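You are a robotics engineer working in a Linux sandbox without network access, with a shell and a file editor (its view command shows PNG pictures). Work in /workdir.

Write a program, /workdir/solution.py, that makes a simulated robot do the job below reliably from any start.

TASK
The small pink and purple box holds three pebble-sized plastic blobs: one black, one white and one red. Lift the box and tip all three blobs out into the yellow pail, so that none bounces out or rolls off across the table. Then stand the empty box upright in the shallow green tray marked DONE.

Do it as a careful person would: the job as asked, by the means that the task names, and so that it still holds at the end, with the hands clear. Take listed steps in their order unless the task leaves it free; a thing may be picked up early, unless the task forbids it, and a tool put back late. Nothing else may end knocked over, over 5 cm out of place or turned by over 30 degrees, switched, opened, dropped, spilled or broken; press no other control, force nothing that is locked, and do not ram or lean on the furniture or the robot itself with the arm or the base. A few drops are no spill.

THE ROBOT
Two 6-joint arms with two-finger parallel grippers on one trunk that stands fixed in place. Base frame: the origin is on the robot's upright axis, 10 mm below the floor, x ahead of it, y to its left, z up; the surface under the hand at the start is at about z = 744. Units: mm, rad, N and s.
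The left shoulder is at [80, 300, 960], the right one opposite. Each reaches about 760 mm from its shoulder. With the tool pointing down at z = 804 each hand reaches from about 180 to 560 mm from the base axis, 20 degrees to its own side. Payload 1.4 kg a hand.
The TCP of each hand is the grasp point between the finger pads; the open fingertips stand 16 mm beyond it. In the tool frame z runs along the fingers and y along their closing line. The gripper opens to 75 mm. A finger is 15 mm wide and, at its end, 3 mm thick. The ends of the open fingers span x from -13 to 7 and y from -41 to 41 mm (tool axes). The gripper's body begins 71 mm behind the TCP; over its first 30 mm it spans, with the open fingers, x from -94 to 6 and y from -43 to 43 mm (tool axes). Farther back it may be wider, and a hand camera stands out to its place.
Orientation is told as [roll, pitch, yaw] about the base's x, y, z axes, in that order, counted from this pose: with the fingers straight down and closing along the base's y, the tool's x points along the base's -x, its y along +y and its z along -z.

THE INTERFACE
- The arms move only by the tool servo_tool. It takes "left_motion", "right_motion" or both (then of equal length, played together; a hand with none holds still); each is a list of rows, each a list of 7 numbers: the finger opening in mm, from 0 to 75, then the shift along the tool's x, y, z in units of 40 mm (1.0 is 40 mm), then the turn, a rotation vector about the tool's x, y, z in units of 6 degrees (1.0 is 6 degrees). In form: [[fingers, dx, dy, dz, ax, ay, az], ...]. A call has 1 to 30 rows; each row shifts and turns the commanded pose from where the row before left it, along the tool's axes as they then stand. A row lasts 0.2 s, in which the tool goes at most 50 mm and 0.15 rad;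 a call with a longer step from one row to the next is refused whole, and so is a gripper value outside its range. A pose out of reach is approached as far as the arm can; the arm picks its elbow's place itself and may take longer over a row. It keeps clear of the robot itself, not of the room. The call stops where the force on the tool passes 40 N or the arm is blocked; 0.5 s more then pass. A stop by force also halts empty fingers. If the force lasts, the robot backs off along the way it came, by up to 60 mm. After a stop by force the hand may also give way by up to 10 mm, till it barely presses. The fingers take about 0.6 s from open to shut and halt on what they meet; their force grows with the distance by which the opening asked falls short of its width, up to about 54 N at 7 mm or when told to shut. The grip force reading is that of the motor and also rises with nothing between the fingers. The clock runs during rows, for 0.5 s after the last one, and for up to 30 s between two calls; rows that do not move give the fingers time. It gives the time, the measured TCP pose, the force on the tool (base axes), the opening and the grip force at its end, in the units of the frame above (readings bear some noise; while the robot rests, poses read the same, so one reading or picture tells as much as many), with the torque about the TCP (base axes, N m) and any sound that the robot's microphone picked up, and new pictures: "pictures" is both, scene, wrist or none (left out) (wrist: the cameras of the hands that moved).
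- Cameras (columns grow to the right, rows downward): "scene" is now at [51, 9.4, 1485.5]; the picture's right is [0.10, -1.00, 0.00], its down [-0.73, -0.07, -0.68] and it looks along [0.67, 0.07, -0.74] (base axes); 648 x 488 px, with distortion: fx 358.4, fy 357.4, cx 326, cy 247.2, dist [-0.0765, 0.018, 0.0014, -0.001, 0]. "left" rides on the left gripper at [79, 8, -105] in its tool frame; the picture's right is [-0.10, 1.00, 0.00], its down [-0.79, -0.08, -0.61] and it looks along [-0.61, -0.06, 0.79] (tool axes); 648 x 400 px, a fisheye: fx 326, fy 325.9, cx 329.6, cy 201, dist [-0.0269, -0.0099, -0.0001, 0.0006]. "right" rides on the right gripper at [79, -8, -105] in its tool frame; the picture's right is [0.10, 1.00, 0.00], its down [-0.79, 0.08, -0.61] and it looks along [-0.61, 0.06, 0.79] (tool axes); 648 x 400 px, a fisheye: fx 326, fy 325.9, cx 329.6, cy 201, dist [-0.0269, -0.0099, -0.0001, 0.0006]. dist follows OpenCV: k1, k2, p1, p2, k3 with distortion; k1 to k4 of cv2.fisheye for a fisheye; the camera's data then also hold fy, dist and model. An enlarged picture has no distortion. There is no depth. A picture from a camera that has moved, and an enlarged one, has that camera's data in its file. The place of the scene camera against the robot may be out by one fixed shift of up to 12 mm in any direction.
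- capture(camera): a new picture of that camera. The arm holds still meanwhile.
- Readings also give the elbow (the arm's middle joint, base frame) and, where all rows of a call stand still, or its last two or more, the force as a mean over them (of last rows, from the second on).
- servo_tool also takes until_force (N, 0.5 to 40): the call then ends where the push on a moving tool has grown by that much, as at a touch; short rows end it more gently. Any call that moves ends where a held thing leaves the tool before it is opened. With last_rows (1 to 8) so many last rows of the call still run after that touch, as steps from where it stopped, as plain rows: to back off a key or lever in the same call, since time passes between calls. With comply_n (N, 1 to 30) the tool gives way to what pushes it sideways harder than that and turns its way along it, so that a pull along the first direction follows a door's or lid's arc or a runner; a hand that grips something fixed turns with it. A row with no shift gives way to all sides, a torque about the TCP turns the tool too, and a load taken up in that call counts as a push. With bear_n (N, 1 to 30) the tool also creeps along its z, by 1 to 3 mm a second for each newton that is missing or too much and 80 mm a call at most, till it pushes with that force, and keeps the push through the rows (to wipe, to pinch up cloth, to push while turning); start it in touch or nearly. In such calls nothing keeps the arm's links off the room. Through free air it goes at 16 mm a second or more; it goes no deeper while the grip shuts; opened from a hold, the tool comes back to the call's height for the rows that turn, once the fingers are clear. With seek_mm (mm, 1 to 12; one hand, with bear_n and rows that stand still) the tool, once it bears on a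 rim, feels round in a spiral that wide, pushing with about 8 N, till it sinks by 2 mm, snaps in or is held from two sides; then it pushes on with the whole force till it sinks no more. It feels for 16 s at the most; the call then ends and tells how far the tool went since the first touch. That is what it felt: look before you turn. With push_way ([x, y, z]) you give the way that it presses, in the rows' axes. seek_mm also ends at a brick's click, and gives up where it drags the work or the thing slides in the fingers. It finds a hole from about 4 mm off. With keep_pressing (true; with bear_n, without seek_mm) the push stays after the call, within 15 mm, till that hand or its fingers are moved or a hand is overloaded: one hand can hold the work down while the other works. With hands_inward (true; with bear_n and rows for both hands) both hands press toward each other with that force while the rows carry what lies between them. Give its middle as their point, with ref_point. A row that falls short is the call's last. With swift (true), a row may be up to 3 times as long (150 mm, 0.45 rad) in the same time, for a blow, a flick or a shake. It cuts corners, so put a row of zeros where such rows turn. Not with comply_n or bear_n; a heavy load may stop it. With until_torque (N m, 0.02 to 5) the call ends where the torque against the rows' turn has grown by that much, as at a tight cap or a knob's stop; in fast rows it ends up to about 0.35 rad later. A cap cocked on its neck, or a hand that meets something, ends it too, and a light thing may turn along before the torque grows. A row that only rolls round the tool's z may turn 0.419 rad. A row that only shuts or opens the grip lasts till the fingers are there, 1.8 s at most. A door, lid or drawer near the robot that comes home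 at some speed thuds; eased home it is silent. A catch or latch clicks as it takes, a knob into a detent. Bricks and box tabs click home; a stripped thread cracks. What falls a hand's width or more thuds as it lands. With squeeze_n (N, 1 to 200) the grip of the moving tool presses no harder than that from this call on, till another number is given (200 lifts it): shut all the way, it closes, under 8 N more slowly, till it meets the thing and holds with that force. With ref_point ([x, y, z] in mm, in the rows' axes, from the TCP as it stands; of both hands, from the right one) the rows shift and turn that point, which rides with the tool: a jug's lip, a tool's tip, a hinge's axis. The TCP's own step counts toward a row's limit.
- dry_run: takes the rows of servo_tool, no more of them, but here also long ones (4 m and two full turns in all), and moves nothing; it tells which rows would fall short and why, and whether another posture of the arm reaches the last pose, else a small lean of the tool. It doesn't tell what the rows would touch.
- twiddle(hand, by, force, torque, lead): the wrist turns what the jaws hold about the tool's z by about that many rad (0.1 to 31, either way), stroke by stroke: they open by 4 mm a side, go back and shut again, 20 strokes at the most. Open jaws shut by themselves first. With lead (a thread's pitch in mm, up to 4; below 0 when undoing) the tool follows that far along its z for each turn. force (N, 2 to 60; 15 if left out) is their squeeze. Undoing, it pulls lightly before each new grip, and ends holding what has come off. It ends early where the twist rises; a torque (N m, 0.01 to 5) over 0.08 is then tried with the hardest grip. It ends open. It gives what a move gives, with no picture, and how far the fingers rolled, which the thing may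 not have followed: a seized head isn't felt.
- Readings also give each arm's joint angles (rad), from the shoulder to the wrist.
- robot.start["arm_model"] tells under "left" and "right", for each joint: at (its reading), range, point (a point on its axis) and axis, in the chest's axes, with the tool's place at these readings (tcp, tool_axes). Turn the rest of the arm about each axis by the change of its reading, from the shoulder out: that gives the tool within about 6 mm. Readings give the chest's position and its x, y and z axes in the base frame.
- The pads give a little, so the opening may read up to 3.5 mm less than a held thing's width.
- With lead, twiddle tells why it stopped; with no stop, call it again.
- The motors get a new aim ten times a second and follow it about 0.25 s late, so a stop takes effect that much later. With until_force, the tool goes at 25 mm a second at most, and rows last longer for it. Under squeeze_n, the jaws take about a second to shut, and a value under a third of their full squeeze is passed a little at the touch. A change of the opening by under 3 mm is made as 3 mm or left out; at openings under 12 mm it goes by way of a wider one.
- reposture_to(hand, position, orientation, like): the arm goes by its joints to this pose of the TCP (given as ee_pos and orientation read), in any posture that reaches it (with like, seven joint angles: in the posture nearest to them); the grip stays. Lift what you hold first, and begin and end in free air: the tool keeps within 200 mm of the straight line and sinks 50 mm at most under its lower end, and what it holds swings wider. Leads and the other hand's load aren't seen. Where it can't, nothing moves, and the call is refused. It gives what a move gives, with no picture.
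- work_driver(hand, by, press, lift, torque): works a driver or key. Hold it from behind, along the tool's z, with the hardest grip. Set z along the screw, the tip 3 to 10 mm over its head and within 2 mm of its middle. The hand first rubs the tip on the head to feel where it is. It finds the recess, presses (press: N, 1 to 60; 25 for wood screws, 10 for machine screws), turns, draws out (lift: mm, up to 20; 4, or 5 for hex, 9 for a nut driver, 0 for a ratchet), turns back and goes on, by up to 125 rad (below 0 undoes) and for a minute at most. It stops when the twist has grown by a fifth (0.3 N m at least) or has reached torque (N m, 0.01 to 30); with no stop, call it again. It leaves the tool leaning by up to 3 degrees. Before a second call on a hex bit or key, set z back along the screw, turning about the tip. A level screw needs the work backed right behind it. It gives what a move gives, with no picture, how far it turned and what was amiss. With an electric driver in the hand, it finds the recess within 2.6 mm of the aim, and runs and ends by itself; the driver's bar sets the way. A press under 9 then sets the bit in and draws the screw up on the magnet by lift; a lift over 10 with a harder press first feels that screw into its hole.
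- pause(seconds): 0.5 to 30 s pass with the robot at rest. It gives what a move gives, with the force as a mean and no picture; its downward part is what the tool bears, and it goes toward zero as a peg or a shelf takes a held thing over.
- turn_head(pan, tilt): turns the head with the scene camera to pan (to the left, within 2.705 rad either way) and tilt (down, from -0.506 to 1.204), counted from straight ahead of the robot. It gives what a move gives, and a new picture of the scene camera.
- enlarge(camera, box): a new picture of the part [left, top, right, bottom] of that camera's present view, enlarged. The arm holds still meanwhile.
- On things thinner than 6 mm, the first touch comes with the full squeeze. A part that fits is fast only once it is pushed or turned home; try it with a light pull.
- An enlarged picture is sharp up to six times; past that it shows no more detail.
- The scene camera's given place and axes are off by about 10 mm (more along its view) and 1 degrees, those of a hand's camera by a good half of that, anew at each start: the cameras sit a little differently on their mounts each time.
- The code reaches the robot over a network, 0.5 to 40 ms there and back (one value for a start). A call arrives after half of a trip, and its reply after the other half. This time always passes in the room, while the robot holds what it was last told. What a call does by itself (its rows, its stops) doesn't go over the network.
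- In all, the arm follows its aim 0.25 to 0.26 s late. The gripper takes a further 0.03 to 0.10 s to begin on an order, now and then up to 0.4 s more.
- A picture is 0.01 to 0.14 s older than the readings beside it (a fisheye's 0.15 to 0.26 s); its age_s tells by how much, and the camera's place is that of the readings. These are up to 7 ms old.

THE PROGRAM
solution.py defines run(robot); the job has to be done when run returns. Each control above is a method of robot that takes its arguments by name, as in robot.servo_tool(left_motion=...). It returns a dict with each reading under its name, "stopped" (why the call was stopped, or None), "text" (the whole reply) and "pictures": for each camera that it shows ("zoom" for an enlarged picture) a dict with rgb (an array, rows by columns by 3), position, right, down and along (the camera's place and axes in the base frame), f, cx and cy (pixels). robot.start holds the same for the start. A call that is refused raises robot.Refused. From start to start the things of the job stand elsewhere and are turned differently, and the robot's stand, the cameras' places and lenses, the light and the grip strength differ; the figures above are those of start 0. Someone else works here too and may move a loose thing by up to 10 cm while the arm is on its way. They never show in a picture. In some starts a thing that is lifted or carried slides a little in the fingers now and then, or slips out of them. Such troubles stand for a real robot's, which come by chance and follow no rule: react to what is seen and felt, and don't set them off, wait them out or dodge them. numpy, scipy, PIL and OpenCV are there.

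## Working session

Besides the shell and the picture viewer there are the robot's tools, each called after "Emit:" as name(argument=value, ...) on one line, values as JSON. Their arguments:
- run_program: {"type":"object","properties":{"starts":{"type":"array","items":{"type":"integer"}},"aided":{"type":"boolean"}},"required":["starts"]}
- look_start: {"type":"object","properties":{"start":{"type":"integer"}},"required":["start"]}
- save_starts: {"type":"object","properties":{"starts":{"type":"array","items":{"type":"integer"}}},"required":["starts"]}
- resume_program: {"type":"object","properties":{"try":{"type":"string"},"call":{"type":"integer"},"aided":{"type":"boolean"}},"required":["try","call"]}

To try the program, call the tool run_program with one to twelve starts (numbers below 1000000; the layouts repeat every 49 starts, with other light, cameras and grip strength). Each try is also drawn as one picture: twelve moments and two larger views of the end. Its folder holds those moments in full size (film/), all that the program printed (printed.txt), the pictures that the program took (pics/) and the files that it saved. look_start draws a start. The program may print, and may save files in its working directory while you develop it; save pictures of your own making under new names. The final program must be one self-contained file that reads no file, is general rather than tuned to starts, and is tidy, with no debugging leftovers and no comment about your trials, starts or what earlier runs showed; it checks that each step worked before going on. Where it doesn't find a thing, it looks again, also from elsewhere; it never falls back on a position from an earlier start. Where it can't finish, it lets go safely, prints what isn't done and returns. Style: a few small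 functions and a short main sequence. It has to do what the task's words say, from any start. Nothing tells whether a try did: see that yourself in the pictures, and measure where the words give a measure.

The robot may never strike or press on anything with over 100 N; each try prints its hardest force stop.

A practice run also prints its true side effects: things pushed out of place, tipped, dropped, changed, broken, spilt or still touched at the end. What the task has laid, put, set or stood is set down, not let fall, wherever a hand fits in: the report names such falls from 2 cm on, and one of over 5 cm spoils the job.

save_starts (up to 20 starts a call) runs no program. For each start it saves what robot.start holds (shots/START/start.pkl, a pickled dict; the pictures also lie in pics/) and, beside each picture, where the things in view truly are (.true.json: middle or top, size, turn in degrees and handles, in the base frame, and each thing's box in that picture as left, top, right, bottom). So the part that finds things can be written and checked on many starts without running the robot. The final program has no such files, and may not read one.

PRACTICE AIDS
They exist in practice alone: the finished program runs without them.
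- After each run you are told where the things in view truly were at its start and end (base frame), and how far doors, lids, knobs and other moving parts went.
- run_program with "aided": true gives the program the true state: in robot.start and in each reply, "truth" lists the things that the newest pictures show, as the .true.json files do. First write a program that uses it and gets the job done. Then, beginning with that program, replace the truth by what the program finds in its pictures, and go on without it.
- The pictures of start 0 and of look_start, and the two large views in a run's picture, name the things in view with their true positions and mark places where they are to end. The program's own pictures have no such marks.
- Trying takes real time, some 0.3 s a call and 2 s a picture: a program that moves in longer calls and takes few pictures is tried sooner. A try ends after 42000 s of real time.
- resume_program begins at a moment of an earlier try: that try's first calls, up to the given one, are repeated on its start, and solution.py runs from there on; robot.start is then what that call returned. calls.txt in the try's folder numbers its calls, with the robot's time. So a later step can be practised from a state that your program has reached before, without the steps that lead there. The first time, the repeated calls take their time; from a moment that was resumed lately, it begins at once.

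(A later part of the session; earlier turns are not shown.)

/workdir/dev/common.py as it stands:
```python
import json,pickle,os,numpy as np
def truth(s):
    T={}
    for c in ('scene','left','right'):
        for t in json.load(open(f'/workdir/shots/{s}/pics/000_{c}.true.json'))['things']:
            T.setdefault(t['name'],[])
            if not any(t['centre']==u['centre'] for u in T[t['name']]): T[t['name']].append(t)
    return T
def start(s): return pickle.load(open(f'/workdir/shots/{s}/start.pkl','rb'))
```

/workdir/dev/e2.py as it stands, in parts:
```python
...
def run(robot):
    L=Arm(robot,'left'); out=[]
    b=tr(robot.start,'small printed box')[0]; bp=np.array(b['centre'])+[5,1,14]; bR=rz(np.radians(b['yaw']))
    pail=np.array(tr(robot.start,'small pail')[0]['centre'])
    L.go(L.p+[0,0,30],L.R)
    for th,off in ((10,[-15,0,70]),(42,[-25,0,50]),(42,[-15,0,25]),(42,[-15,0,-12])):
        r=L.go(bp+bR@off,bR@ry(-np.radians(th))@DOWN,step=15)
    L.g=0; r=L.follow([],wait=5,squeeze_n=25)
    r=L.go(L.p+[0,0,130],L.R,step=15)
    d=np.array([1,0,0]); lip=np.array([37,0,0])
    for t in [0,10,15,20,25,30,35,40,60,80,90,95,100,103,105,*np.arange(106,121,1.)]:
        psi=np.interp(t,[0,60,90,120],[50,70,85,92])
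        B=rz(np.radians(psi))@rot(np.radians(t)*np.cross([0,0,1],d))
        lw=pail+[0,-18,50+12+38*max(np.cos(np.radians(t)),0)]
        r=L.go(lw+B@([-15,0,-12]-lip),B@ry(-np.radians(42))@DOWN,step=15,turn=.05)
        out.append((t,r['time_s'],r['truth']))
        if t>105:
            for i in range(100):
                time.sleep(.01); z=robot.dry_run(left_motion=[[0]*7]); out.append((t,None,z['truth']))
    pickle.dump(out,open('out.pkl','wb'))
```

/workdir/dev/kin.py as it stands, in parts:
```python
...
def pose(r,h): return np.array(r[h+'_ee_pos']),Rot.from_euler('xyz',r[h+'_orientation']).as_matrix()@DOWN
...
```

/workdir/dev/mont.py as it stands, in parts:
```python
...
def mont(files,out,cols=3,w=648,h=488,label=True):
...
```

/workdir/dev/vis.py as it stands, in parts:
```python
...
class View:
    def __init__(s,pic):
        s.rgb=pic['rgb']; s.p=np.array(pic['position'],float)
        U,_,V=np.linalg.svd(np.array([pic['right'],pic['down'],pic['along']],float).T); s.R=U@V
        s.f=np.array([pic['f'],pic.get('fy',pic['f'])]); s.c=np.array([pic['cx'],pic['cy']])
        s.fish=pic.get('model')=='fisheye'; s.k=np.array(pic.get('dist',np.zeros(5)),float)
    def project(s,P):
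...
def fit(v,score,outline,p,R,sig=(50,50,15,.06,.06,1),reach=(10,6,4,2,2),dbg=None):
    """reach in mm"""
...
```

```bash
cd /workdir/dev && cat > t.py <<'E'
from common import *
import glob
o=pickle.load(open(sorted(glob.glob('../runs/*/out.pkl'))[-1],'rb')); last=None
for i,(t,ts,T) in enumerate(o):
    b=[(*map(int,x['centre']),x['tilt']) for x in T if 'blob' in x['name']]; B=[(*map(int,x['centre']),x['tilt']) for x in T if 'printed box' in x['name']]
    if ts or last is None or len(b)!=len(last) or (b and np.abs(np.array(b)-last).max()>3): print(i,t,ts,B,b); last=np.array(b)
E
python3 t.py | head -90
```

```text
0 0 15.4 [(451, 108, 864, 1)] [(451, 107, 856, 1), (466, 125, 856, 1), (438, 91, 857, 1)]
1 10 16.7 [(449, 101, 872, 10)] [(449, 100, 865, 10), (463, 118, 860, 10), (437, 83, 868, 10)]
2 15 17.6 [(449, 100, 875, 16)] [(449, 97, 867, 16), (462, 115, 861, 16), (437, 81, 873, 16)]
3 20 18.6 [(451, 98, 879, 21)] [(453, 100, 869, 21), (464, 115, 862, 21), (443, 85, 876, 21)]
4 25 19.5 [(452, 98, 882, 25)] [(454, 99, 872, 25), (464, 114, 864, 25), (444, 84, 880, 25)]
5 30 20.4 [(454, 98, 884, 30)] [(455, 99, 874, 30), (463, 113, 865, 30), (446, 84, 884, 30)]
6 35 21.5 [(454, 98, 886, 35)] [(455, 97, 876, 35), (463, 111, 865, 35), (447, 84, 887, 35)]
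7 40 22.4 [(456, 99, 888, 40)] [(456, 98, 878, 40), (463, 111, 865, 40), (450, 85, 890, 40)]
8 60 24.5 [(465, 104, 893, 60)] [(465, 100, 884, 60), (469, 109, 867, 60), (461, 91, 901, 60)]
9 80 26.7 [(473, 113, 889, 80)] [(461, 110, 873, 80), (477, 109, 862, 80), (484, 105, 878, 80)]
10 90 28.0 [(476, 120, 890, 90)] [(464, 113, 875, 90), (480, 111, 864, 90), (488, 110, 880, 90)]
11 95 28.9 [(476, 124, 890, 95)] [(464, 116, 876, 95), (480, 113, 865, 95), (488, 114, 881, 95)]
12 100 29.9 [(477, 127, 891, 100)] [(465, 117, 878, 100), (481, 115, 867, 100), (489, 117, 883, 100)]
13 103 30.8 [(478, 129, 891, 103)] [(466, 119, 878, 103), (482, 115, 867, 103), (490, 118, 883, 103)]
14 105 31.5 [(477, 131, 891, 104)] [(465, 120, 879, 104), (481, 116, 867, 104), (489, 120, 883, 104)]
15 106.0 32.3 [(478, 132, 892, 105)] [(466, 120, 880, 105), (482, 117, 869, 105), (490, 121, 885, 105)]
116 107.0 37.2 [(477, 132, 891, 106)] [(465, 120, 879, 106), (481, 116, 868, 106), (489, 121, 884, 106)]
217 108.0 42.1 [(476, 133, 890, 108)] [(464, 121, 878, 107), (480, 117, 868, 108), (488, 122, 883, 108)]
318 109.0 47.1 [(477, 133, 890, 109)] [(465, 122, 878, 108), (481, 118, 868, 109), (489, 123, 883, 109)]
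419 110.0 52.0 [(478, 134, 892, 110)] [(466, 139, 864, 110), (485, 131, 865, 110), (490, 141, 880, 110)]
420 110.0 None [(478, 134, 892, 110)] [(466, 141, 863, 110), (486, 134, 864, 110), (490, 147, 878, 112)]
421 110.0 None [(478, 134, 892, 110)] [(466, 144, 862, 110), (486, 137, 863, 110), (491, 154, 874, 125)]
422 110.0 None [(478, 134, 892, 110)] [(467, 149, 858, 125), (486, 141, 862, 110), (492, 163, 860, 157)]
423 110.0 None [(478, 134, 892, 110)] [(466, 155, 845, 161), (487, 146, 860, 114), (493, 173, 831, 167)]
424 110.0 None [(478, 134, 892, 110)] [(466, 162, 815, 150), (487, 154, 850, 141), (493, 178, 787, 159)]
425 110.0 None [(478, 134, 892, 110)] [(466, 170, 757, 97), (487, 164, 816, 157), (484, 159, 758, 49)]
426 110.0 None [(478, 134, 892, 110)] [(461, 171, 766, 78), (488, 172, 771, 132), (475, 138, 759, 140)]
427 110.0 None [(478, 134, 892, 110)] [(461, 168, 774, 85), (486, 171, 761, 72), (468, 154, 748, 89)]
428 110.0 None [(478, 134, 892, 110)] [(459, 168, 774, 69), (479, 157, 769, 39), (460, 166, 749, 100)]
429 110.0 None [(478, 134, 892, 110)] [(458, 170, 772, 97), (472, 144, 761, 117), (461, 169, 749, 82)]
430 110.0 None [(478, 134, 892, 110)] [(460, 170, 767, 96), (461, 145, 758, 74), (468, 176, 749, 95)]
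431 110.0 None [(478, 134, 892, 110)] [(460, 171, 762, 124), (457, 152, 759, 29), (476, 179, 747, 89)]
432 110.0 None [(478, 134, 892, 110)] [(463, 173, 752, 159), (461, 154, 746, 6), (483, 179, 747, 90)]
433 110.0 None [(478, 134, 892, 110)] [(463, 173, 748, 159), (462, 155, 747, 11), (488, 178, 747, 90)]
434 110.0 None [(478, 134, 892, 110)] [(463, 173, 746, 177), (463, 154, 745, 2), (490, 177, 747, 90)]
520 111.0 56.9 [(477, 135, 891, 111)] [(464, 173, 745, 180), (464, 153, 745, 0), (490, 177, 747, 90)]
621 112.0 61.9 [(478, 135, 891, 112)] [(464, 173, 745, 180), (464, 153, 745, 0), (490, 177, 747, 90)]
722 113.0 66.8 [(477, 135, 891, 113)] [(464, 173, 745, 180), (464, 153, 745, 0), (490, 177, 747, 90)]
823 114.0 71.8 [(478, 136, 892, 114)] [(464, 173, 745, 180), (464, 153, 745, 0), (490, 177, 747, 90)]
924 115.0 76.7 [(477, 137, 892, 115)] [(464, 173, 745, 180), (464, 153, 745, 0), (490, 177, 747, 90)]
1025 116.0 81.7 [(477, 137, 891, 116)] [(464, 173, 745, 180), (464, 153, 745, 0), (490, 177, 747, 90)]
1126 117.0 86.6 [(476, 139, 890, 117)] [(464, 173, 745, 180), (464, 153, 745, 0), (490, 177, 747, 90)]
1227 118.0 91.5 [(477, 140, 890, 118)] [(464, 173, 745, 180), (464, 153, 745, 0), (490, 177, 747, 90)]
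1328 119.0 96.5 [(477, 140, 891, 119)] [(464, 173, 745, 180), (464, 153, 745, 0), (490, 177, 747, 90)]
1429 120.0 101.4 [(477, 141, 890, 120)] [(464, 173, 745, 180), (464, 153, 745, 0), (490, 177, 747, 90)]
```

```bash
cd /workdir/dev && cat > t.py <<'E'
from common import *; from vis import *; from kin import *; from mont import mont
np.set_printoptions(precision=1,suppress=True,linewidth=200)
ims=[]
for s,h in ((7,'left'),(14,'left'),(7,'right'),(44,'right')):
    d=start(s); p,R=pose(d,h); v=View(d['pictures'][h]); im=cv2.resize((255*(v.rgb/255.)**.6).astype(np.uint8),None,fx=2,fy=2,interpolation=cv2.INTER_CUBIC)
    for sy in (1,-1):
        for P in ([6,37.5,16],[6,41,16],[6,37.5,-52],[6,62,-52],[-3,37.5,16],[-13,37.5,6],[-40,37.5,-25]):
            u=(v.project(p+R@(np.array(P)*[1,sy,1]))+.5)*2; cv2.circle(im,tuple(map(int,u)),3,(255,0,0),-1)
    ims.append((s,im[280:800,200:1120]))
mont(ims,'v.png',2,800,450)
E
python3 t.py
```

```text
(no output)
```

View /workdir/dev/v.png

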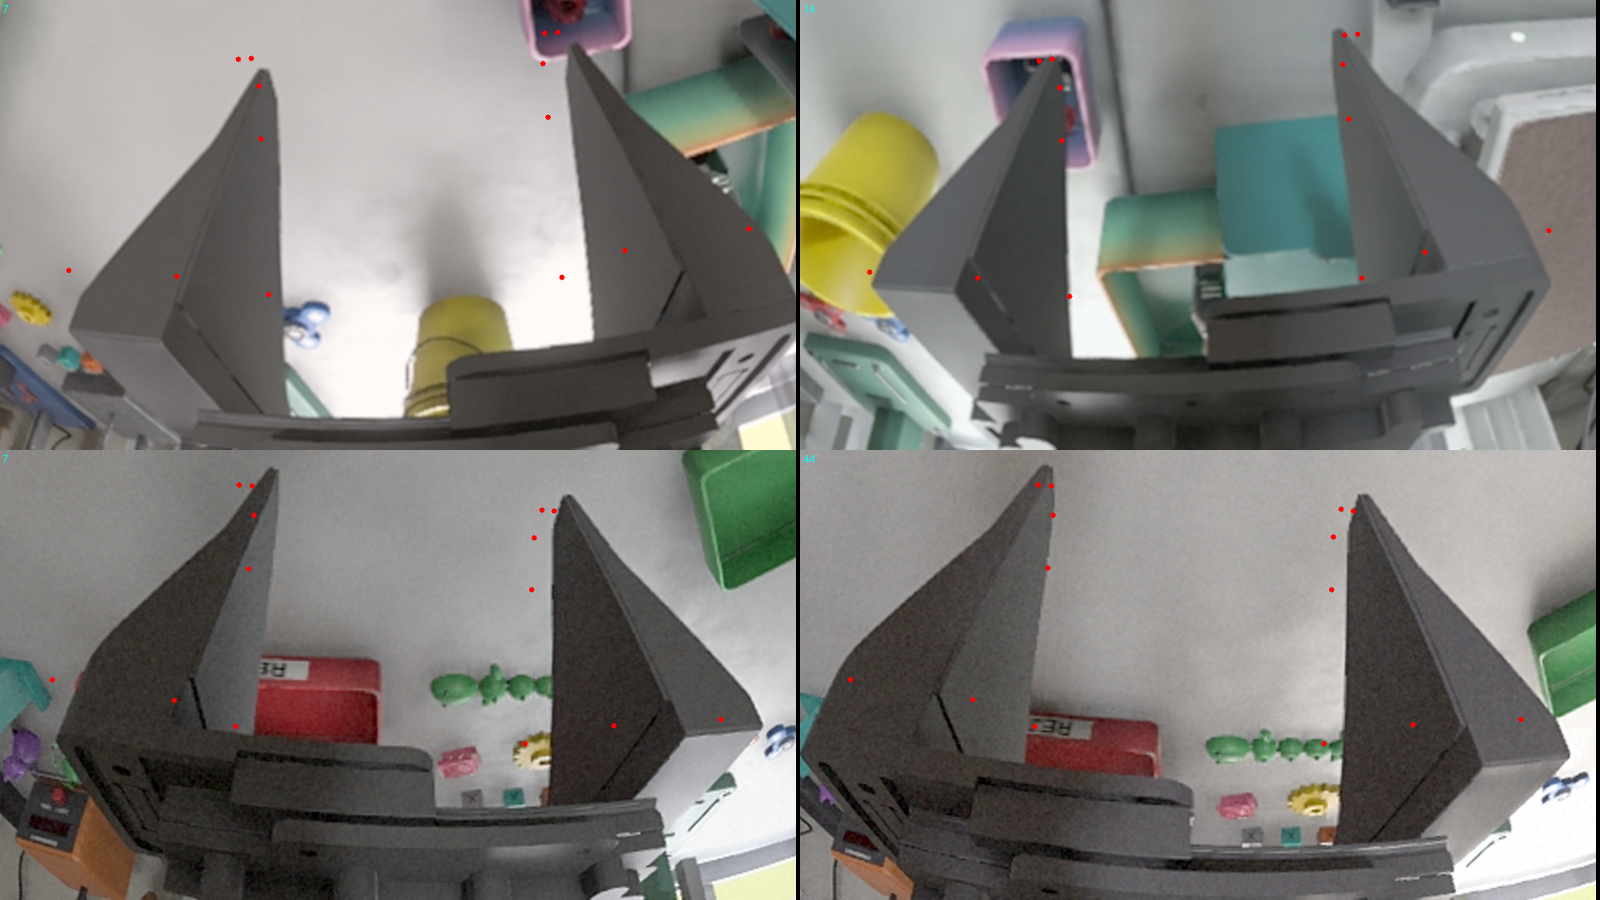

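```bash
cd /workdir/dev && cat > p1.py <<'E'
"""Tip the blobs from the pink box into the yellow pail, then stand the box in the green tray.

Things are found by fitting their outlines to pictures: roughly with the scene camera, exactly with
the camera of the hand that works on them. Pouring and placing each need their own grip, so the box
is stood on a free patch of the table and taken anew wherever the present grip will not do.
Poses are 4 x 4 matrices in mm; the origin of a thing is the middle of its rim.
"""
from collections import namedtuple

import cv2
import numpy as np
from scipy.spatial.transform import Rotation

DEG = np.pi / 180
TABLE = 735.0  # rough height, for looking; each hand measures its own
UP = np.array([0.0, 0.0, 1.0])


# ---------------------------------------------------------------- geometry

def spin(vector):
    """Rotation matrices from rotation vectors."""
    vector = np.asarray(vector, float)
    return Rotation.from_rotvec(vector.reshape(-1, 3)).as_matrix().reshape(vector.shape + (3,))


def about(axis, angle):
    """Rotation matrices about the x (0), y (1) or z (2) axis."""
    i, j = (axis + 1) % 3, (axis + 2) % 3
    turn = np.zeros(np.shape(angle) + (3, 3))
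    turn[..., axis, axis] = 1
    turn[..., i, i] = turn[..., j, j] = np.cos(angle)
    turn[..., j, i] = np.sin(angle)
    turn[..., i, j] = -turn[..., j, i]
    return turn


def frame(place, turn=np.eye(3)):
    pose = np.zeros(np.broadcast_shapes(np.shape(place)[:-1], turn.shape[:-2]) + (4, 4))
    pose[..., :3, :3], pose[..., :3, 3], pose[..., 3, 3] = turn, place, 1
    return pose


def shifted(pose, by):
    return frame(pose[..., :3, 3] + by, pose[..., :3, :3])


def carried(pose, points):
    """Points given in a pose's own axes, in the axes that the pose is given in."""
    return np.asarray(points, float) @ np.swapaxes(pose[..., :3, :3], -1, -2) + pose[..., None, :3, 3]


def unit(vector):
    return vector / (np.linalg.norm(vector, axis=-1, keepdims=True) + 1e-12)


def grid(*axes):
    return np.stack(np.meshgrid(*axes, indexing="ij"), -1).reshape(-1, len(axes))


def apart(a, b):
    """Distance and angle between two poses."""
    return np.linalg.norm(a[:3, 3] - b[:3, 3]), Rotation.from_matrix(a[:3, :3].T @ b[:3, :3]).magnitude()


# ---------------------------------------------------------------- what the things look like

def rounded_rectangle(length, width, radius, step):
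    """Points round the shape, with their outward normals."""
    points, normals = [], []
    for side, signs in enumerate(((1, 1, 0), (-1, 1, 0), (-1, -1, 0), (1, -1, 0))):
        corner = np.multiply(signs, [length / 2 - radius, width / 2 - radius, 0])
        out, along = about(2, side * np.pi / 2).T[:2]
        for back in np.arange((width, length)[side % 2] - 2 * radius - step / 2, 0, -step):
            points.append(corner + radius * out - back * along)
            normals.append(out)
        for normal in about(2, np.pi / 8 * np.arange(0.5, 4)) @ out:
            points.append(corner + radius * normal)
            normals.append(normal)
    return np.array(points), np.array(normals)


BOX_RIM, BOX_NORMALS = rounded_rectangle(76, 50, 9, 3)
TRAY_RIM, TRAY_NORMALS = rounded_rectangle(200, 100, 9, 6)


def box_outline(eye):
    """Points and tangents where the pink rim stands out against what lies behind it."""
    outer = BOX_RIM - 0.6 * UP
    inner = outer - 2.8 * BOX_NORMALS
    tangents = np.cross(UP, BOX_NORMALS)
    far = ((eye - outer) * BOX_NORMALS).sum(1) < 0
    near = ((eye - inner) * BOX_NORMALS).sum(1) > 0
    return np.r_[outer[far], inner[near]], np.r_[tangents[far], -tangents[near]]


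def tray_outline(eye):
    far = ((eye - TRAY_RIM) * TRAY_NORMALS).sum(1) < 0
    return TRAY_RIM - np.where(far, 0.5, 29.0)[:, None] * UP, np.cross(UP, TRAY_NORMALS)


PAIL_RINGS = np.array([(45.0, -1.0), (46.0, -16.0), (42.0, -17.0), (35.0, -99.0)])  # radius, height


def pail_outline(eye):
    """The pail's silhouette: those points of its surface whose line of sight just grazes it."""
    heights = np.unique(np.r_[PAIL_RINGS[:, 1], np.arange(-96, -24, 6)])
    radii = np.interp(heights, PAIL_RINGS[::-1, 1], PAIL_RINGS[::-1, 0])
    out = about(2, np.arange(0, 360, 6) * DEG)[:, :, 0]
    points = [radius * out + height * UP for radius, height in PAIL_RINGS]
    tangents = [np.cross(UP, out)] * len(PAIL_RINGS)
    for (r1, z1), (r0, z0) in zip(PAIL_RINGS, PAIL_RINGS[1:]):
        slope = (r1 - r0) / (z1 - z0)
        graze = (r0 + slope * (eye[2] - z0)) / np.hypot(*eye[:2])
        rise = np.arange(1, z1 - z0, np.clip((z1 - z0) / 15, 1.5, 4))[:, None]
        for side in (1, -1) if abs(graze) < 1 else ():
            edge = about(2, np.arctan2(eye[1], eye[0]) + side * np.arccos(graze))[:, 0]
            points.append(r0 * edge + z0 * UP + rise * (slope * edge + UP))
            tangents.append(np.ones_like(rise) * unit(slope * edge + UP))
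    points, tangents = np.vstack(points), np.vstack(tangents)

    def covered(spots):
        along = (heights - eye[2]) / (spots[:, 2:] - eye[2] + 1e-9)
        crossings = eye[:2] + along[..., None] * (spots - eye)[:, None, :2]
        nearest = eye + (spots - eye) * (-(spots - eye)[:, :2] @ eye[:2] / ((spots - eye)[:, :2] ** 2).sum(1))[:, None]
        inside = np.linalg.norm(nearest[:, :2], axis=1) < np.interp(nearest[:, 2], heights, radii, 0, 0)
        return inside | (np.linalg.norm(crossings, axis=-1) < radii).any(1)

    normals = 0.2 * unit(np.cross(points - eye, tangents))
    ahead, behind = covered(points + normals), covered(points - normals)
    return points[ahead != behind], np.where(ahead[:, None], -tangents, tangents)[ahead != behind]


FINGER_EDGE = np.array([(6, 59.5, -42), (6, 43.0, 1), (6, 40.5, 16), (6, 37.5, 16), (-4, 37.5, 16), (-38, 37.5, -23)])


def finger_outline(eye):
    """The edges of the open fingers as their hand's camera sees them, in tool axes."""
    points, tangents = [], []
    for side in (1, -1):
        corners = FINGER_EDGE * [1, side, 1]
        for a, b in zip(corners, corners[1:]):
            share = np.linspace(0.15, 0.85, max(3, int(np.linalg.norm(b - a) / 3)))[:, None]
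            points.append(a + share * (b - a))
            tangents.append(np.ones_like(share) * side * unit(b - a))
    return np.vstack(points), np.vstack(tangents)


Thing = namedtuple("Thing", "name tint least_tint outline height radius yaw_step")
BOX = Thing("box", lambda r, g, b: np.minimum(r - g, 2 * (b - g)), 0.17, box_outline, 38, 42, 12)
PAIL = Thing("pail", lambda r, g, b: np.minimum(r, g) - b - np.abs(r - 1.1 * g), 0.35, pail_outline, 100, 46, 180)
TRAY = Thing("tray", lambda r, g, b: g - np.maximum(r, b), 0.3, tray_outline, 30, 108, 6)
FINGERS = Thing("fingers", lambda r, g, b: 60 * np.log(900 / (r + g + b + 30)), None, finger_outline, 0, 60, 180)


# ---------------------------------------------------------------- seeing

def sample(image, pixels):
    flat = np.asarray(pixels, np.float32).reshape(-1, pixels.shape[-2], 2)
    values = cv2.remap(image, flat[..., 0], flat[..., 1], cv2.INTER_LINEAR, borderMode=cv2.BORDER_REPLICATE)
    return values.reshape(pixels.shape[:-1] + image.shape[2:])


class View:
    """A picture with its camera. Its colours are balanced so that the table is grey."""

    def __init__(self, picture, white=None, correction=np.eye(4)):
        axes = np.array([picture["right"], picture["down"], picture["along"]], float).T
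        pose = correction @ frame(picture["position"], Rotation.from_matrix(axes).as_matrix())
        self.eye, self.axes = pose[:3, 3], pose[:3, :3]
        self.focal = np.array([picture["f"], picture.get("fy", picture["f"])])
        self.centre = np.array([picture["cx"], picture["cy"]])
        self.fisheye = picture.get("model") == "fisheye"
        self.dist = np.array(picture.get("dist", np.zeros(5)), float)
        rgb = np.asarray(picture["rgb"], np.float32)
        self.size = np.array(rgb.shape[1::-1])
        self.white = self.table_colour(rgb) if white is None else white
        self.rgb = rgb / self.white

    def project(self, points):
        seen = (points - self.eye) @ self.axes
        if self.fisheye:
            angle = np.arctan2(np.linalg.norm(seen[..., :2], axis=-1, keepdims=True), seen[..., 2:])
            flat = unit(seen[..., :2]) * angle * np.polyval([*self.dist[3::-1], 1], np.minimum(angle ** 2, 2))
        else:
            k1, k2, p1, p2, k3 = self.dist
            flat = seen[..., :2] / np.maximum(seen[..., 2:], 1)
            r2 = np.minimum((flat ** 2).sum(-1, keepdims=True), 2)
            flat = flat * (np.polyval([k3, k2, k1, 1], r2) + 2 * flat @ [[p2], [p1]]) + r2 * [p2, p1]
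        return flat * self.focal + self.centre

    def shows(self, pixels):
        return ((pixels > 2) & (pixels < self.size - 3)).all(-1)

    def table_colour(self, rgb):
        pixels = self.project(grid(np.arange(370, 700, 8), np.arange(-400, 300, 8), [TABLE]))
        colours = sample(rgb, pixels[self.shows(pixels)]) + 1
        colours = colours[colours.max(1) <= max(245, np.percentile(colours.max(1), 30))]
        colours = colours[colours.sum(1) >= np.percentile(colours.sum(1), 40)]
        return np.median(colours / colours.mean(1, keepdims=True), 0)

    def tint(self, thing):
        """How strongly each pixel shows the thing's colour."""
        return np.maximum(thing.tint(*cv2.split(cv2.GaussianBlur(self.rgb, (0, 0), 0.8))), 0)

    def mask(self, thing):
        """From 0 to 1: whether each pixel has the thing's colour, however bright it is."""
        if thing.least_tint is None:
            return self.tint(thing) / 30
        return np.clip(self.tint(thing) / (self.rgb.mean(2) + 20) / thing.least_tint - 0.5, 0, 1)

    def outline(self, thing, pose):
        return thing.outline(pose[:3, :3].T @ (self.eye - pose[:3, 3]))

    def scale(self, pose):
        """Pixels per mm at that place."""
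        return self.focal[0] / np.linalg.norm(self.eye - pose[:3, 3])

    def search(self, thing, guess, span, yaws=(0,), step=4):
        """The pose, slid and turned in its own plane, with most of the outline on the colour's edge."""
        mask = cv2.GaussianBlur(self.mask(thing), (0, 0), 0.4 * step * self.scale(guess))
        steps = np.arange(-span, span + 1, step)
        slides = grid(steps, steps, [0]) @ guess[:3, :3].T
        best = (-1, guess)
        for yaw in yaws:
            pose = guess @ frame([0, 0, 0], about(2, yaw * DEG))
            points, tangents = self.outline(thing, pose)
            points, tangents = carried(pose, points[::2]), tangents[::2] @ pose[:3, :3].T
            out = 0.7 * step * unit(np.cross(points - self.eye, tangents))
            inside, outside = (sample(mask, self.project(slides[:, None] + points + way * out)) for way in (-1, 1))
            contrast = np.clip(inside - outside, 0, 0.6).mean(1)
            if contrast.max() > best[0]:
                best = (contrast.max(), shifted(pose, slides[contrast.argmax()]))
        return best[1]

    def edges(self, tint, pixels, tangents, reach, width):
        """Across each piece of outline, the place where the colour ends most sharply, and if it does."""
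        normals = tangents[:, ::-1] * [-1, 1]
        across = np.arange(-reach, reach, 0.25)
        lines = pixels[:, None] + across[:, None] * normals[:, None]
        profile = np.mean([sample(tint, lines + side * width * tangents[:, None]) for side in (-1, 0, 1)], 0)
        fall = -cv2.GaussianBlur(np.gradient(profile, 0.25, axis=1), (17, 1), 3)
        at, sharpness = fall.argmax(1), fall.max(1)
        found = (sharpness > max(0.5, 0.2 * np.percentile(sharpness, 85))) & (at > 0) & (at < len(across) - 1)
        return pixels + across[at, None] * normals, normals, found & self.shows(pixels)

    def refine(self, thing, guess, doubt, reaches=(6, 4, 2, 2)):
        """Fit the outline to the edges. `doubt` is the guess's spread: three shifts, three turns.

        Gives the pose and the share of the outline in the picture that lies on an edge.
        """
        tint, prior, change = self.tint(thing), np.array(doubt, float) ** -2, np.zeros(6)

        def posed(by):
            return frame(guess[:3, 3] + by[:3], spin(by[3:]) @ guess[:3, :3])

        def misses(by):
            return ((self.project(carried(posed(by), points)) - edges) * normals).sum(1)

        for reach in reaches:
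            pose = posed(change)
            points, tangents = self.outline(thing, pose)
            pixels, scale = self.project(carried(pose, points)), self.scale(pose)
            if self.shows(pixels).sum() < 12:
                return guess, 0.0
            tangents = unit(self.project(carried(pose, points + 0.1 * tangents)) - pixels)
            window = max(reach * scale, 3)
            edges, normals, found = self.edges(tint, pixels, tangents, window, scale)
            for tolerance in np.maximum(window / 1.5 ** np.arange(1, 7), max(1, 0.4 * scale)):
                miss = misses(change)
                slopes = np.array([(misses(change + d) - miss) / d.sum() for d in np.diag([0.1] * 3 + [1e-3] * 3)])
                weights = found / (1 + (miss / tolerance) ** 2) ** 2 / (0.75 * reach) ** 2
                change -= np.linalg.solve(slopes * weights @ slopes.T + np.diag(prior),
                                          slopes @ (weights * miss) + prior * change)
        good = found & (np.abs(misses(change)) < max(1, 0.7 * scale))
        return posed(change), good.sum() / max(self.shows(pixels).sum(), 25)

    def find(self, thing, table, doubt):
        """The best fit of the thing standing anywhere on the table, and its share of fitting outline."""
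        xs, ys = np.arange(240, 860, 4), np.arange(-520, 540, 4)
        places = grid(xs, ys, [table + 0.6 * thing.height])
        pixels = self.project(places).reshape(len(xs), len(ys), 2)
        coloured = np.uint8((sample(self.mask(thing), pixels) > 0.5) & self.shows(pixels))
        coloured = cv2.morphologyEx(coloured, cv2.MORPH_CLOSE, np.ones((3, 3)))
        labels = cv2.connectedComponents(coloured)[1].ravel()
        areas = np.bincount(labels)[1:] * 4 ** 2
        fits = [(None, 0.0)]
        for label in np.argsort(-areas)[:3]:
            if areas[label] > 0.2 * thing.radius ** 2:
                patch = places[labels == label + 1]
                guess = frame((patch.min(0) + patch.max(0)) / 2 + 0.4 * thing.height * UP)
                guess = self.search(thing, guess, 20 + 0.3 * thing.radius, range(-90, 90, thing.yaw_step), 5)
                fits.append(self.refine(thing, guess, doubt))
        return max(fits, key=lambda fit: fit[1])
E
cat > t.py <<'E'
from common import *; from p1 import *; import time
np.set_printoptions(precision=1,suppress=True,linewidth=200)
E={};t0=time.time()
for s in range(49):
    d=start(s);T=truth(s); v=View(d['pictures']['scene'])
    for th,n in ((BOX,'small printed box'),(PAIL,'small pail'),(TRAY,'print tray')):
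        P,q=v.find(th,TABLE,(30,30,15,.01,.01,.3))
        if P is None: print(s,n,'none'); continue
        e=P[:3,3]-T[n][0]['centre']-UP*th.height/2; y=(np.degrees(np.arctan2(P[1,0],P[0,0]))-T[n][0]['yaw']+90)%180-90
        E.setdefault(n,[]).append([*e,y*(th!=PAIL),q*100])
        if q<.6 or np.abs(e).max()>45: print(s,n,e,round(y),round(q,2))
for n,e in E.items(): print(n,np.mean(e,0),np.std(e,0))
print(time.time()-t0)
import kin
for h in ('left','right'):
    E=[]
    for s in range(49):
        d=start(s); v=View(d['pictures'][h]); T=frame(*kin.pose(d,h))
        P,q=v.refine(FINGERS,v.search(FINGERS,T,18,step=2),(6,6,6,.008,.008,.008),(4,3,2,2))
        D=np.linalg.inv(T)@P; E.append([*D[:3,3],*Rotation.from_matrix(D[:3,:3]).as_rotvec()/DEG,q*100])
    print(h,np.mean(E,0),np.std(E,0),np.min(E,0),np.max(E,0))
E
python3 t.py
```

```text
12 small pail [-8.4 -2.4 -7.4] 1 0.43
18 small pail [45.2  5.  -6.8] -62 0.48
28 small pail [ 9.5  3.7 -1.3] 23 0.49
38 small pail [ 1.3  5.  -1.9] -48 0.55
40 print tray [-8.  41.2  8.1] 0 0.46
45 print tray [-0.9  8.8 -3.3] -1 0.46
small printed box [ 3.5  2.6 -6.6 -0.6 88. ] [12.4 12.3  6.1  1.   9.4]
small pail [-5.5 -1.4  2.8  0.  87.8] [15.3 11.8  6.9  0.  16. ]
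print tray [ 3.6 -2.  -9.8 -0.1 90.2] [10.8 12.4 10.2  0.9 12.2]
20.00771427154541
left [-1.1 -0.7 -1.6  0.  -0.1  0.  70.6] [5.  3.8 5.3 0.2 0.1 0.1 9. ] [-14.5  -8.8 -11.   -0.4  -0.2  -0.3  50. ] [11.2 11.2 10.4  0.6  0.2  0.3 89.5]
right [-1.2 -0.4 -2.4  0.1 -0.1 -0.1 68.4] [5.9 4.4 4.9 0.2 0.1 0.1 8.7] [-16.5 -12.9 -12.7  -0.3  -0.2  -0.4  43. ] [12.8  8.3  6.3  0.6  0.2  0.2 84.9]
```

```bash
cd /workdir/dev && cat > dbg.py <<'E'
import numpy as np, cv2
def resid(M,v,th,P,reach=2):
    pts,tan=v.outline(th,P); px=v.project(M.carried(P,pts)); sc=v.scale(P)
    t=M.unit(v.project(M.carried(P,pts+.1*tan))-px); e,n,f=v.edges(v.tint(th),px,t,max(3,reach*sc),sc)
    return pts,px,((e-px)*n).sum(1)/sc,f
def overlay(M,v,items,crop=True,k=2):
    im=cv2.resize(np.clip(255*(v.rgb/255)**.75,0,255).astype(np.uint8),None,fx=k,fy=k,interpolation=cv2.INTER_CUBIC); A=[]
    for th,P in items:
        if P is None: continue
        pts,px,r,f=resid(M,v,th,P); A.append(px)
        for u,a,b in zip(px,r,f): cv2.circle(im,tuple(map(int,(u+.5)*k)),2,(0,255,255) if b and abs(a)<max(.7,1/v.scale(P)) else (255,0,0),-1)
    if crop and A:
        A=np.vstack(A); lo=np.clip(A.min(0)-20,0,v.size-30).astype(int)*k; hi=np.maximum((A.max(0)+20).astype(int)*k,lo+30); im=im[lo[1]:hi[1],lo[0]:hi[0]]
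    return im
E
cat > t.py <<'E'
from common import *; from p1 import *; import p1,kin; from dbg import *; from mont import mont
np.set_printoptions(precision=1,suppress=True,linewidth=200)
ims=[]
for h in ('left','right'):
    R=[]
    for s in range(49):
        d=start(s); v=View(d['pictures'][h]); T=frame(*kin.pose(d,h))
        P,q=v.refine(FINGERS,v.search(FINGERS,T,18,step=2),(6,6,6,.008,.008,.008),(4,3,2,2))
        pts,px,r,f=resid(p1,v,FINGERS,P); R.append(np.where(f,r,np.nan))
        if s in (7,21): ims.append((s,overlay(p1,v,[(FINGERS,P)])))
    print(np.nanmedian(R,0).reshape(2,-1))
print(pts[:len(pts)//2].T)
mont(ims,'v.png',2,800,380)
E
python3 t.py
```

```text
[[ 0.3  0.2  0.2  0.2  0.1  0.  -0.  -0.1 -0.1 -0.2 -0.2 -0.3 -0.3 -0.3 -0.1  0.8  0.8  0.7  0.7  0.6  0.9  1.   1.1  0.3  0.2  0.1  0.1  0.1  0.1  0.1  0.1  0.1  0.  -0.  -0.1 -0.2 -0.2 -0.3 -0.4
  -0.4 -0.5 -0.6 -0.7]
 [ 0.2  0.2  0.1  0.1  0.  -0.  -0.  -0.1 -0.1 -0.1 -0.2 -0.2 -0.2 -0.2 -0.1  0.8  0.8  0.8  0.8  0.7  1.3  1.3  1.3  0.4  0.4  0.2  0.1  0.1  0.1  0.1  0.1  0.1  0.  -0.  -0.1 -0.2 -0.2 -0.3 -0.4
  -0.4 -0.5 -0.6 -0.7]]
[[ 0.2  0.2  0.1  0.1  0.  -0.  -0.  -0.1 -0.1 -0.1 -0.1 -0.2 -0.2 -0.2 -0.   0.8  0.7  0.7  0.7  0.6  1.3  1.3  1.3  0.3  0.3  0.2  0.1  0.2  0.1  0.1  0.1  0.1  0.  -0.  -0.1 -0.2 -0.2 -0.3 -0.4
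  -0.5 -0.6 -0.6 -0.7]
 [ 0.2  0.2  0.1  0.1  0.  -0.  -0.1 -0.1 -0.2 -0.2 -0.3 -0.3 -0.3 -0.3 -0.1  0.8  0.8  0.8  0.7  0.7  1.2  1.1  1.2  0.2  0.3  0.1  0.1  0.   0.   0.1  0.1  0.  -0.1 -0.1 -0.2 -0.3 -0.3 -0.4 -0.5
  -0.6 -0.6 -0.7 -0.9]]
[[  6.    6.    6.    6.    6.    6.    6.    6.    6.    6.    6.    6.    6.    6.    6.    6.    6.    6.    6.    6.    6.    6.    6.    4.5   1.   -2.5  -9.1 -10.6 -12.1 -13.6 -15.  -16.5
  -18.  -19.5 -21.  -22.5 -24.  -25.5 -26.9 -28.4 -29.9 -31.4 -32.9]
 [ 57.   56.2  55.4  54.5  53.7  52.9  52.1  51.2  50.4  49.6  48.8  48.   47.1  46.3  45.5  42.6  42.2  41.8  41.3  40.9  40.   39.   38.   37.5  37.5  37.5  37.5  37.5  37.5  37.5  37.5  37.5
   37.5  37.5  37.5  37.5  37.5  37.5  37.5  37.5  37.5  37.5  37.5]
 [-35.5 -33.4 -31.2 -29.1 -27.  -24.8 -22.7 -20.5 -18.4 -16.2 -14.1 -11.9  -9.8  -7.6  -5.5   3.2   5.9   8.5  11.1  13.8  16.   16.   16.   16.   16.   16.   10.2   8.4   6.7   5.    3.3   1.6
   -0.1  -1.8  -3.5  -5.2  -6.9  -8.6 -10.3 -12.  -13.7 -15.4 -17.1]]
```

View /workdir/dev/v.png

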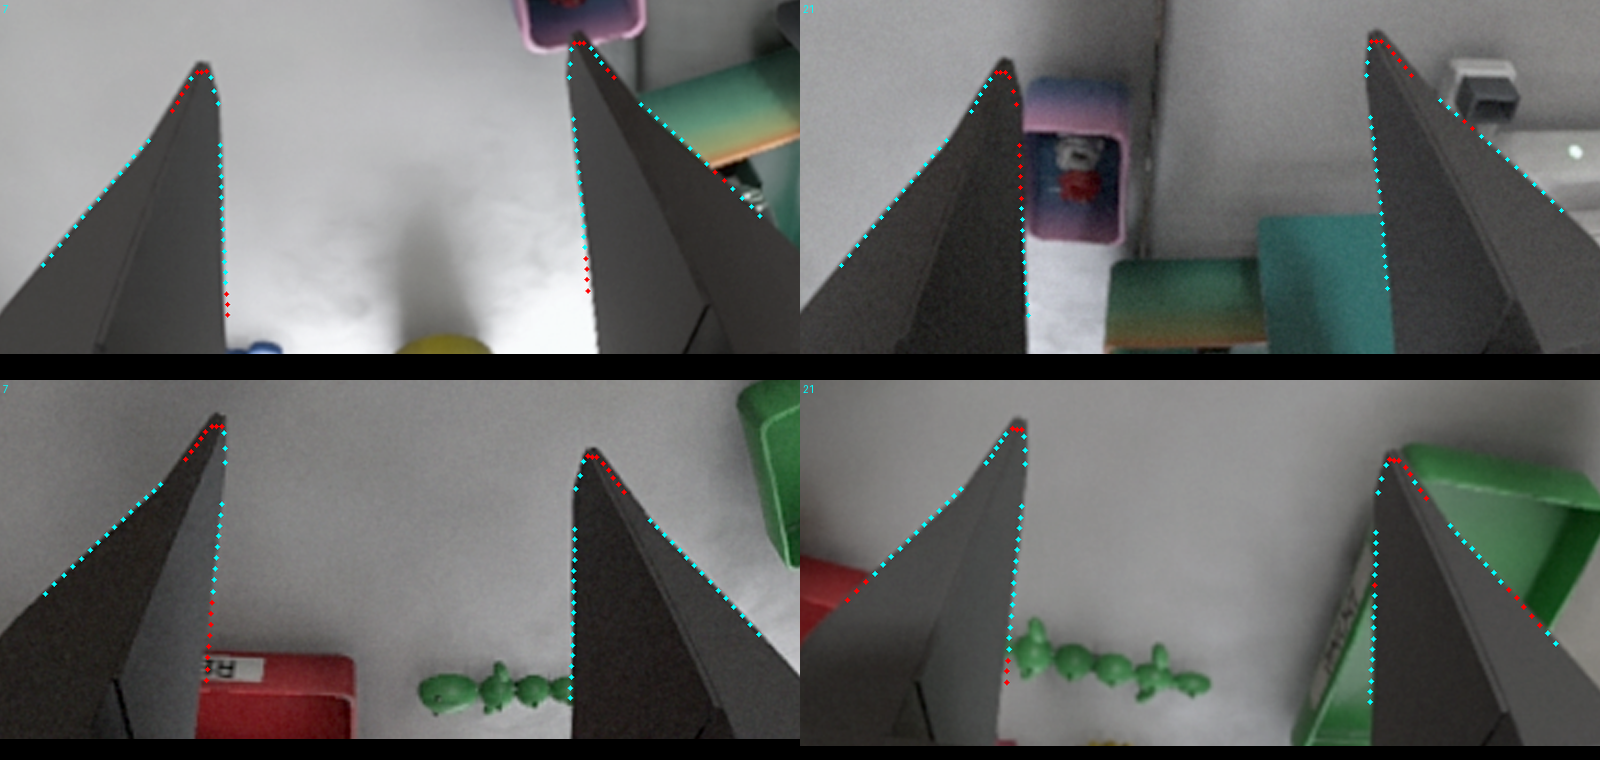

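```bash
cd /workdir/dev && cat > t.py <<'E'
from common import *; from p1 import *; import p1,kin; from dbg import *
np.set_printoptions(precision=1,suppress=True,linewidth=250)
V=[(View(start(s)['pictures'][h]),frame(*kin.pose(start(s),h))) for s in range(49) for h in ('left','right')]
V=[(v,T,v.search(FINGERS,T,20,step=2)) for v,T in V]
for F in ([(6,58.6,-42),(6,43.6,0),(6,40.3,16),(6,37.5,16),(-5,37.5,16),(-38,37.5,-27)],[(6,58.8,-42),(6,43.8,-2),(6,40.0,16),(6,37.5,16),(-5,37.5,15.5),(-37,37.5,-27)],[(6,59,-42),(6,43.6,-1),(6,40.2,16),(6,37.5,16),(-5,37.5,15.5),(-36,37.5,-27)]):
    p1.FINGER_EDGE=np.array(F); R=[];E=[]
    for v,T,G in V:
        P,q=v.refine(FINGERS,G,(6,6,6,.008,.008,.008),(4,3,2,2))
        pts,px,r,f=resid(p1,v,FINGERS,P); R.append(np.where(f,r,np.nan)); D=np.linalg.inv(T)@P; E.append([*D[:3,3],q*100])
    print(np.nanmedian(R,0).reshape(2,-1).mean(0)); print(np.mean(E,0),np.std(E,0),np.min(E,0),np.max(E,0))
E
python3 t.py
```

```text
[ 0.2  0.1  0.  -0.1 -0.1 -0.2 -0.4 -0.4 -0.5 -0.6 -0.8 -0.8 -0.9 -0.7  0.1  0.2  0.2  0.2  0.2  0.6  0.7  0.7  0.1  0.1  0.  -0.   0.   0.1  0.1  0.1  0.1  0.1  0.   0.  -0.  -0.1 -0.1 -0.1 -0.2 -0.2 -0.3 -0.3 -0.3]
[-0.8 -0.6 -1.  74.6] [5.6 4.1 5.3 9.7] [-16.4 -13.1 -12.1  44.2] [13.4 11.  11.  90.7]
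[ 0.2  0.1  0.  -0.1 -0.1 -0.2 -0.3 -0.3 -0.4 -0.5 -0.6 -0.6 -0.7 -0.6  0.2  0.3  0.3  0.3  0.4  0.4  0.5  0.5  0.5 -0.   0.  -0.  -0.   0.   0.1  0.1  0.1  0.1  0.1  0.1  0.  -0.  -0.1 -0.1 -0.1 -0.2 -0.2 -0.2 -0.3]
[-0.9 -0.6 -0.4 77.3] [ 5.5  4.2  5.2 11.6] [-16.4 -12.5 -11.5  39.5] [13.4 11.  11.5 96.5]
[ 0.2  0.1  0.1  0.  -0.  -0.1 -0.2 -0.2 -0.3 -0.4 -0.4 -0.5 -0.5 -0.4  0.5  0.5  0.5  0.6  0.6  0.8  0.8  0.8 -0.   0.  -0.1 -0.1 -0.   0.   0.1  0.1  0.1  0.1  0.1  0.   0.  -0.  -0.1 -0.1 -0.1 -0.1 -0.1 -0.1]
[-1.2 -0.6 -0.3 76.4] [ 5.6  4.1  5.3 10.6] [-16.6 -12.8 -11.4  44. ] [13.  11.  11.6 92.9]
```

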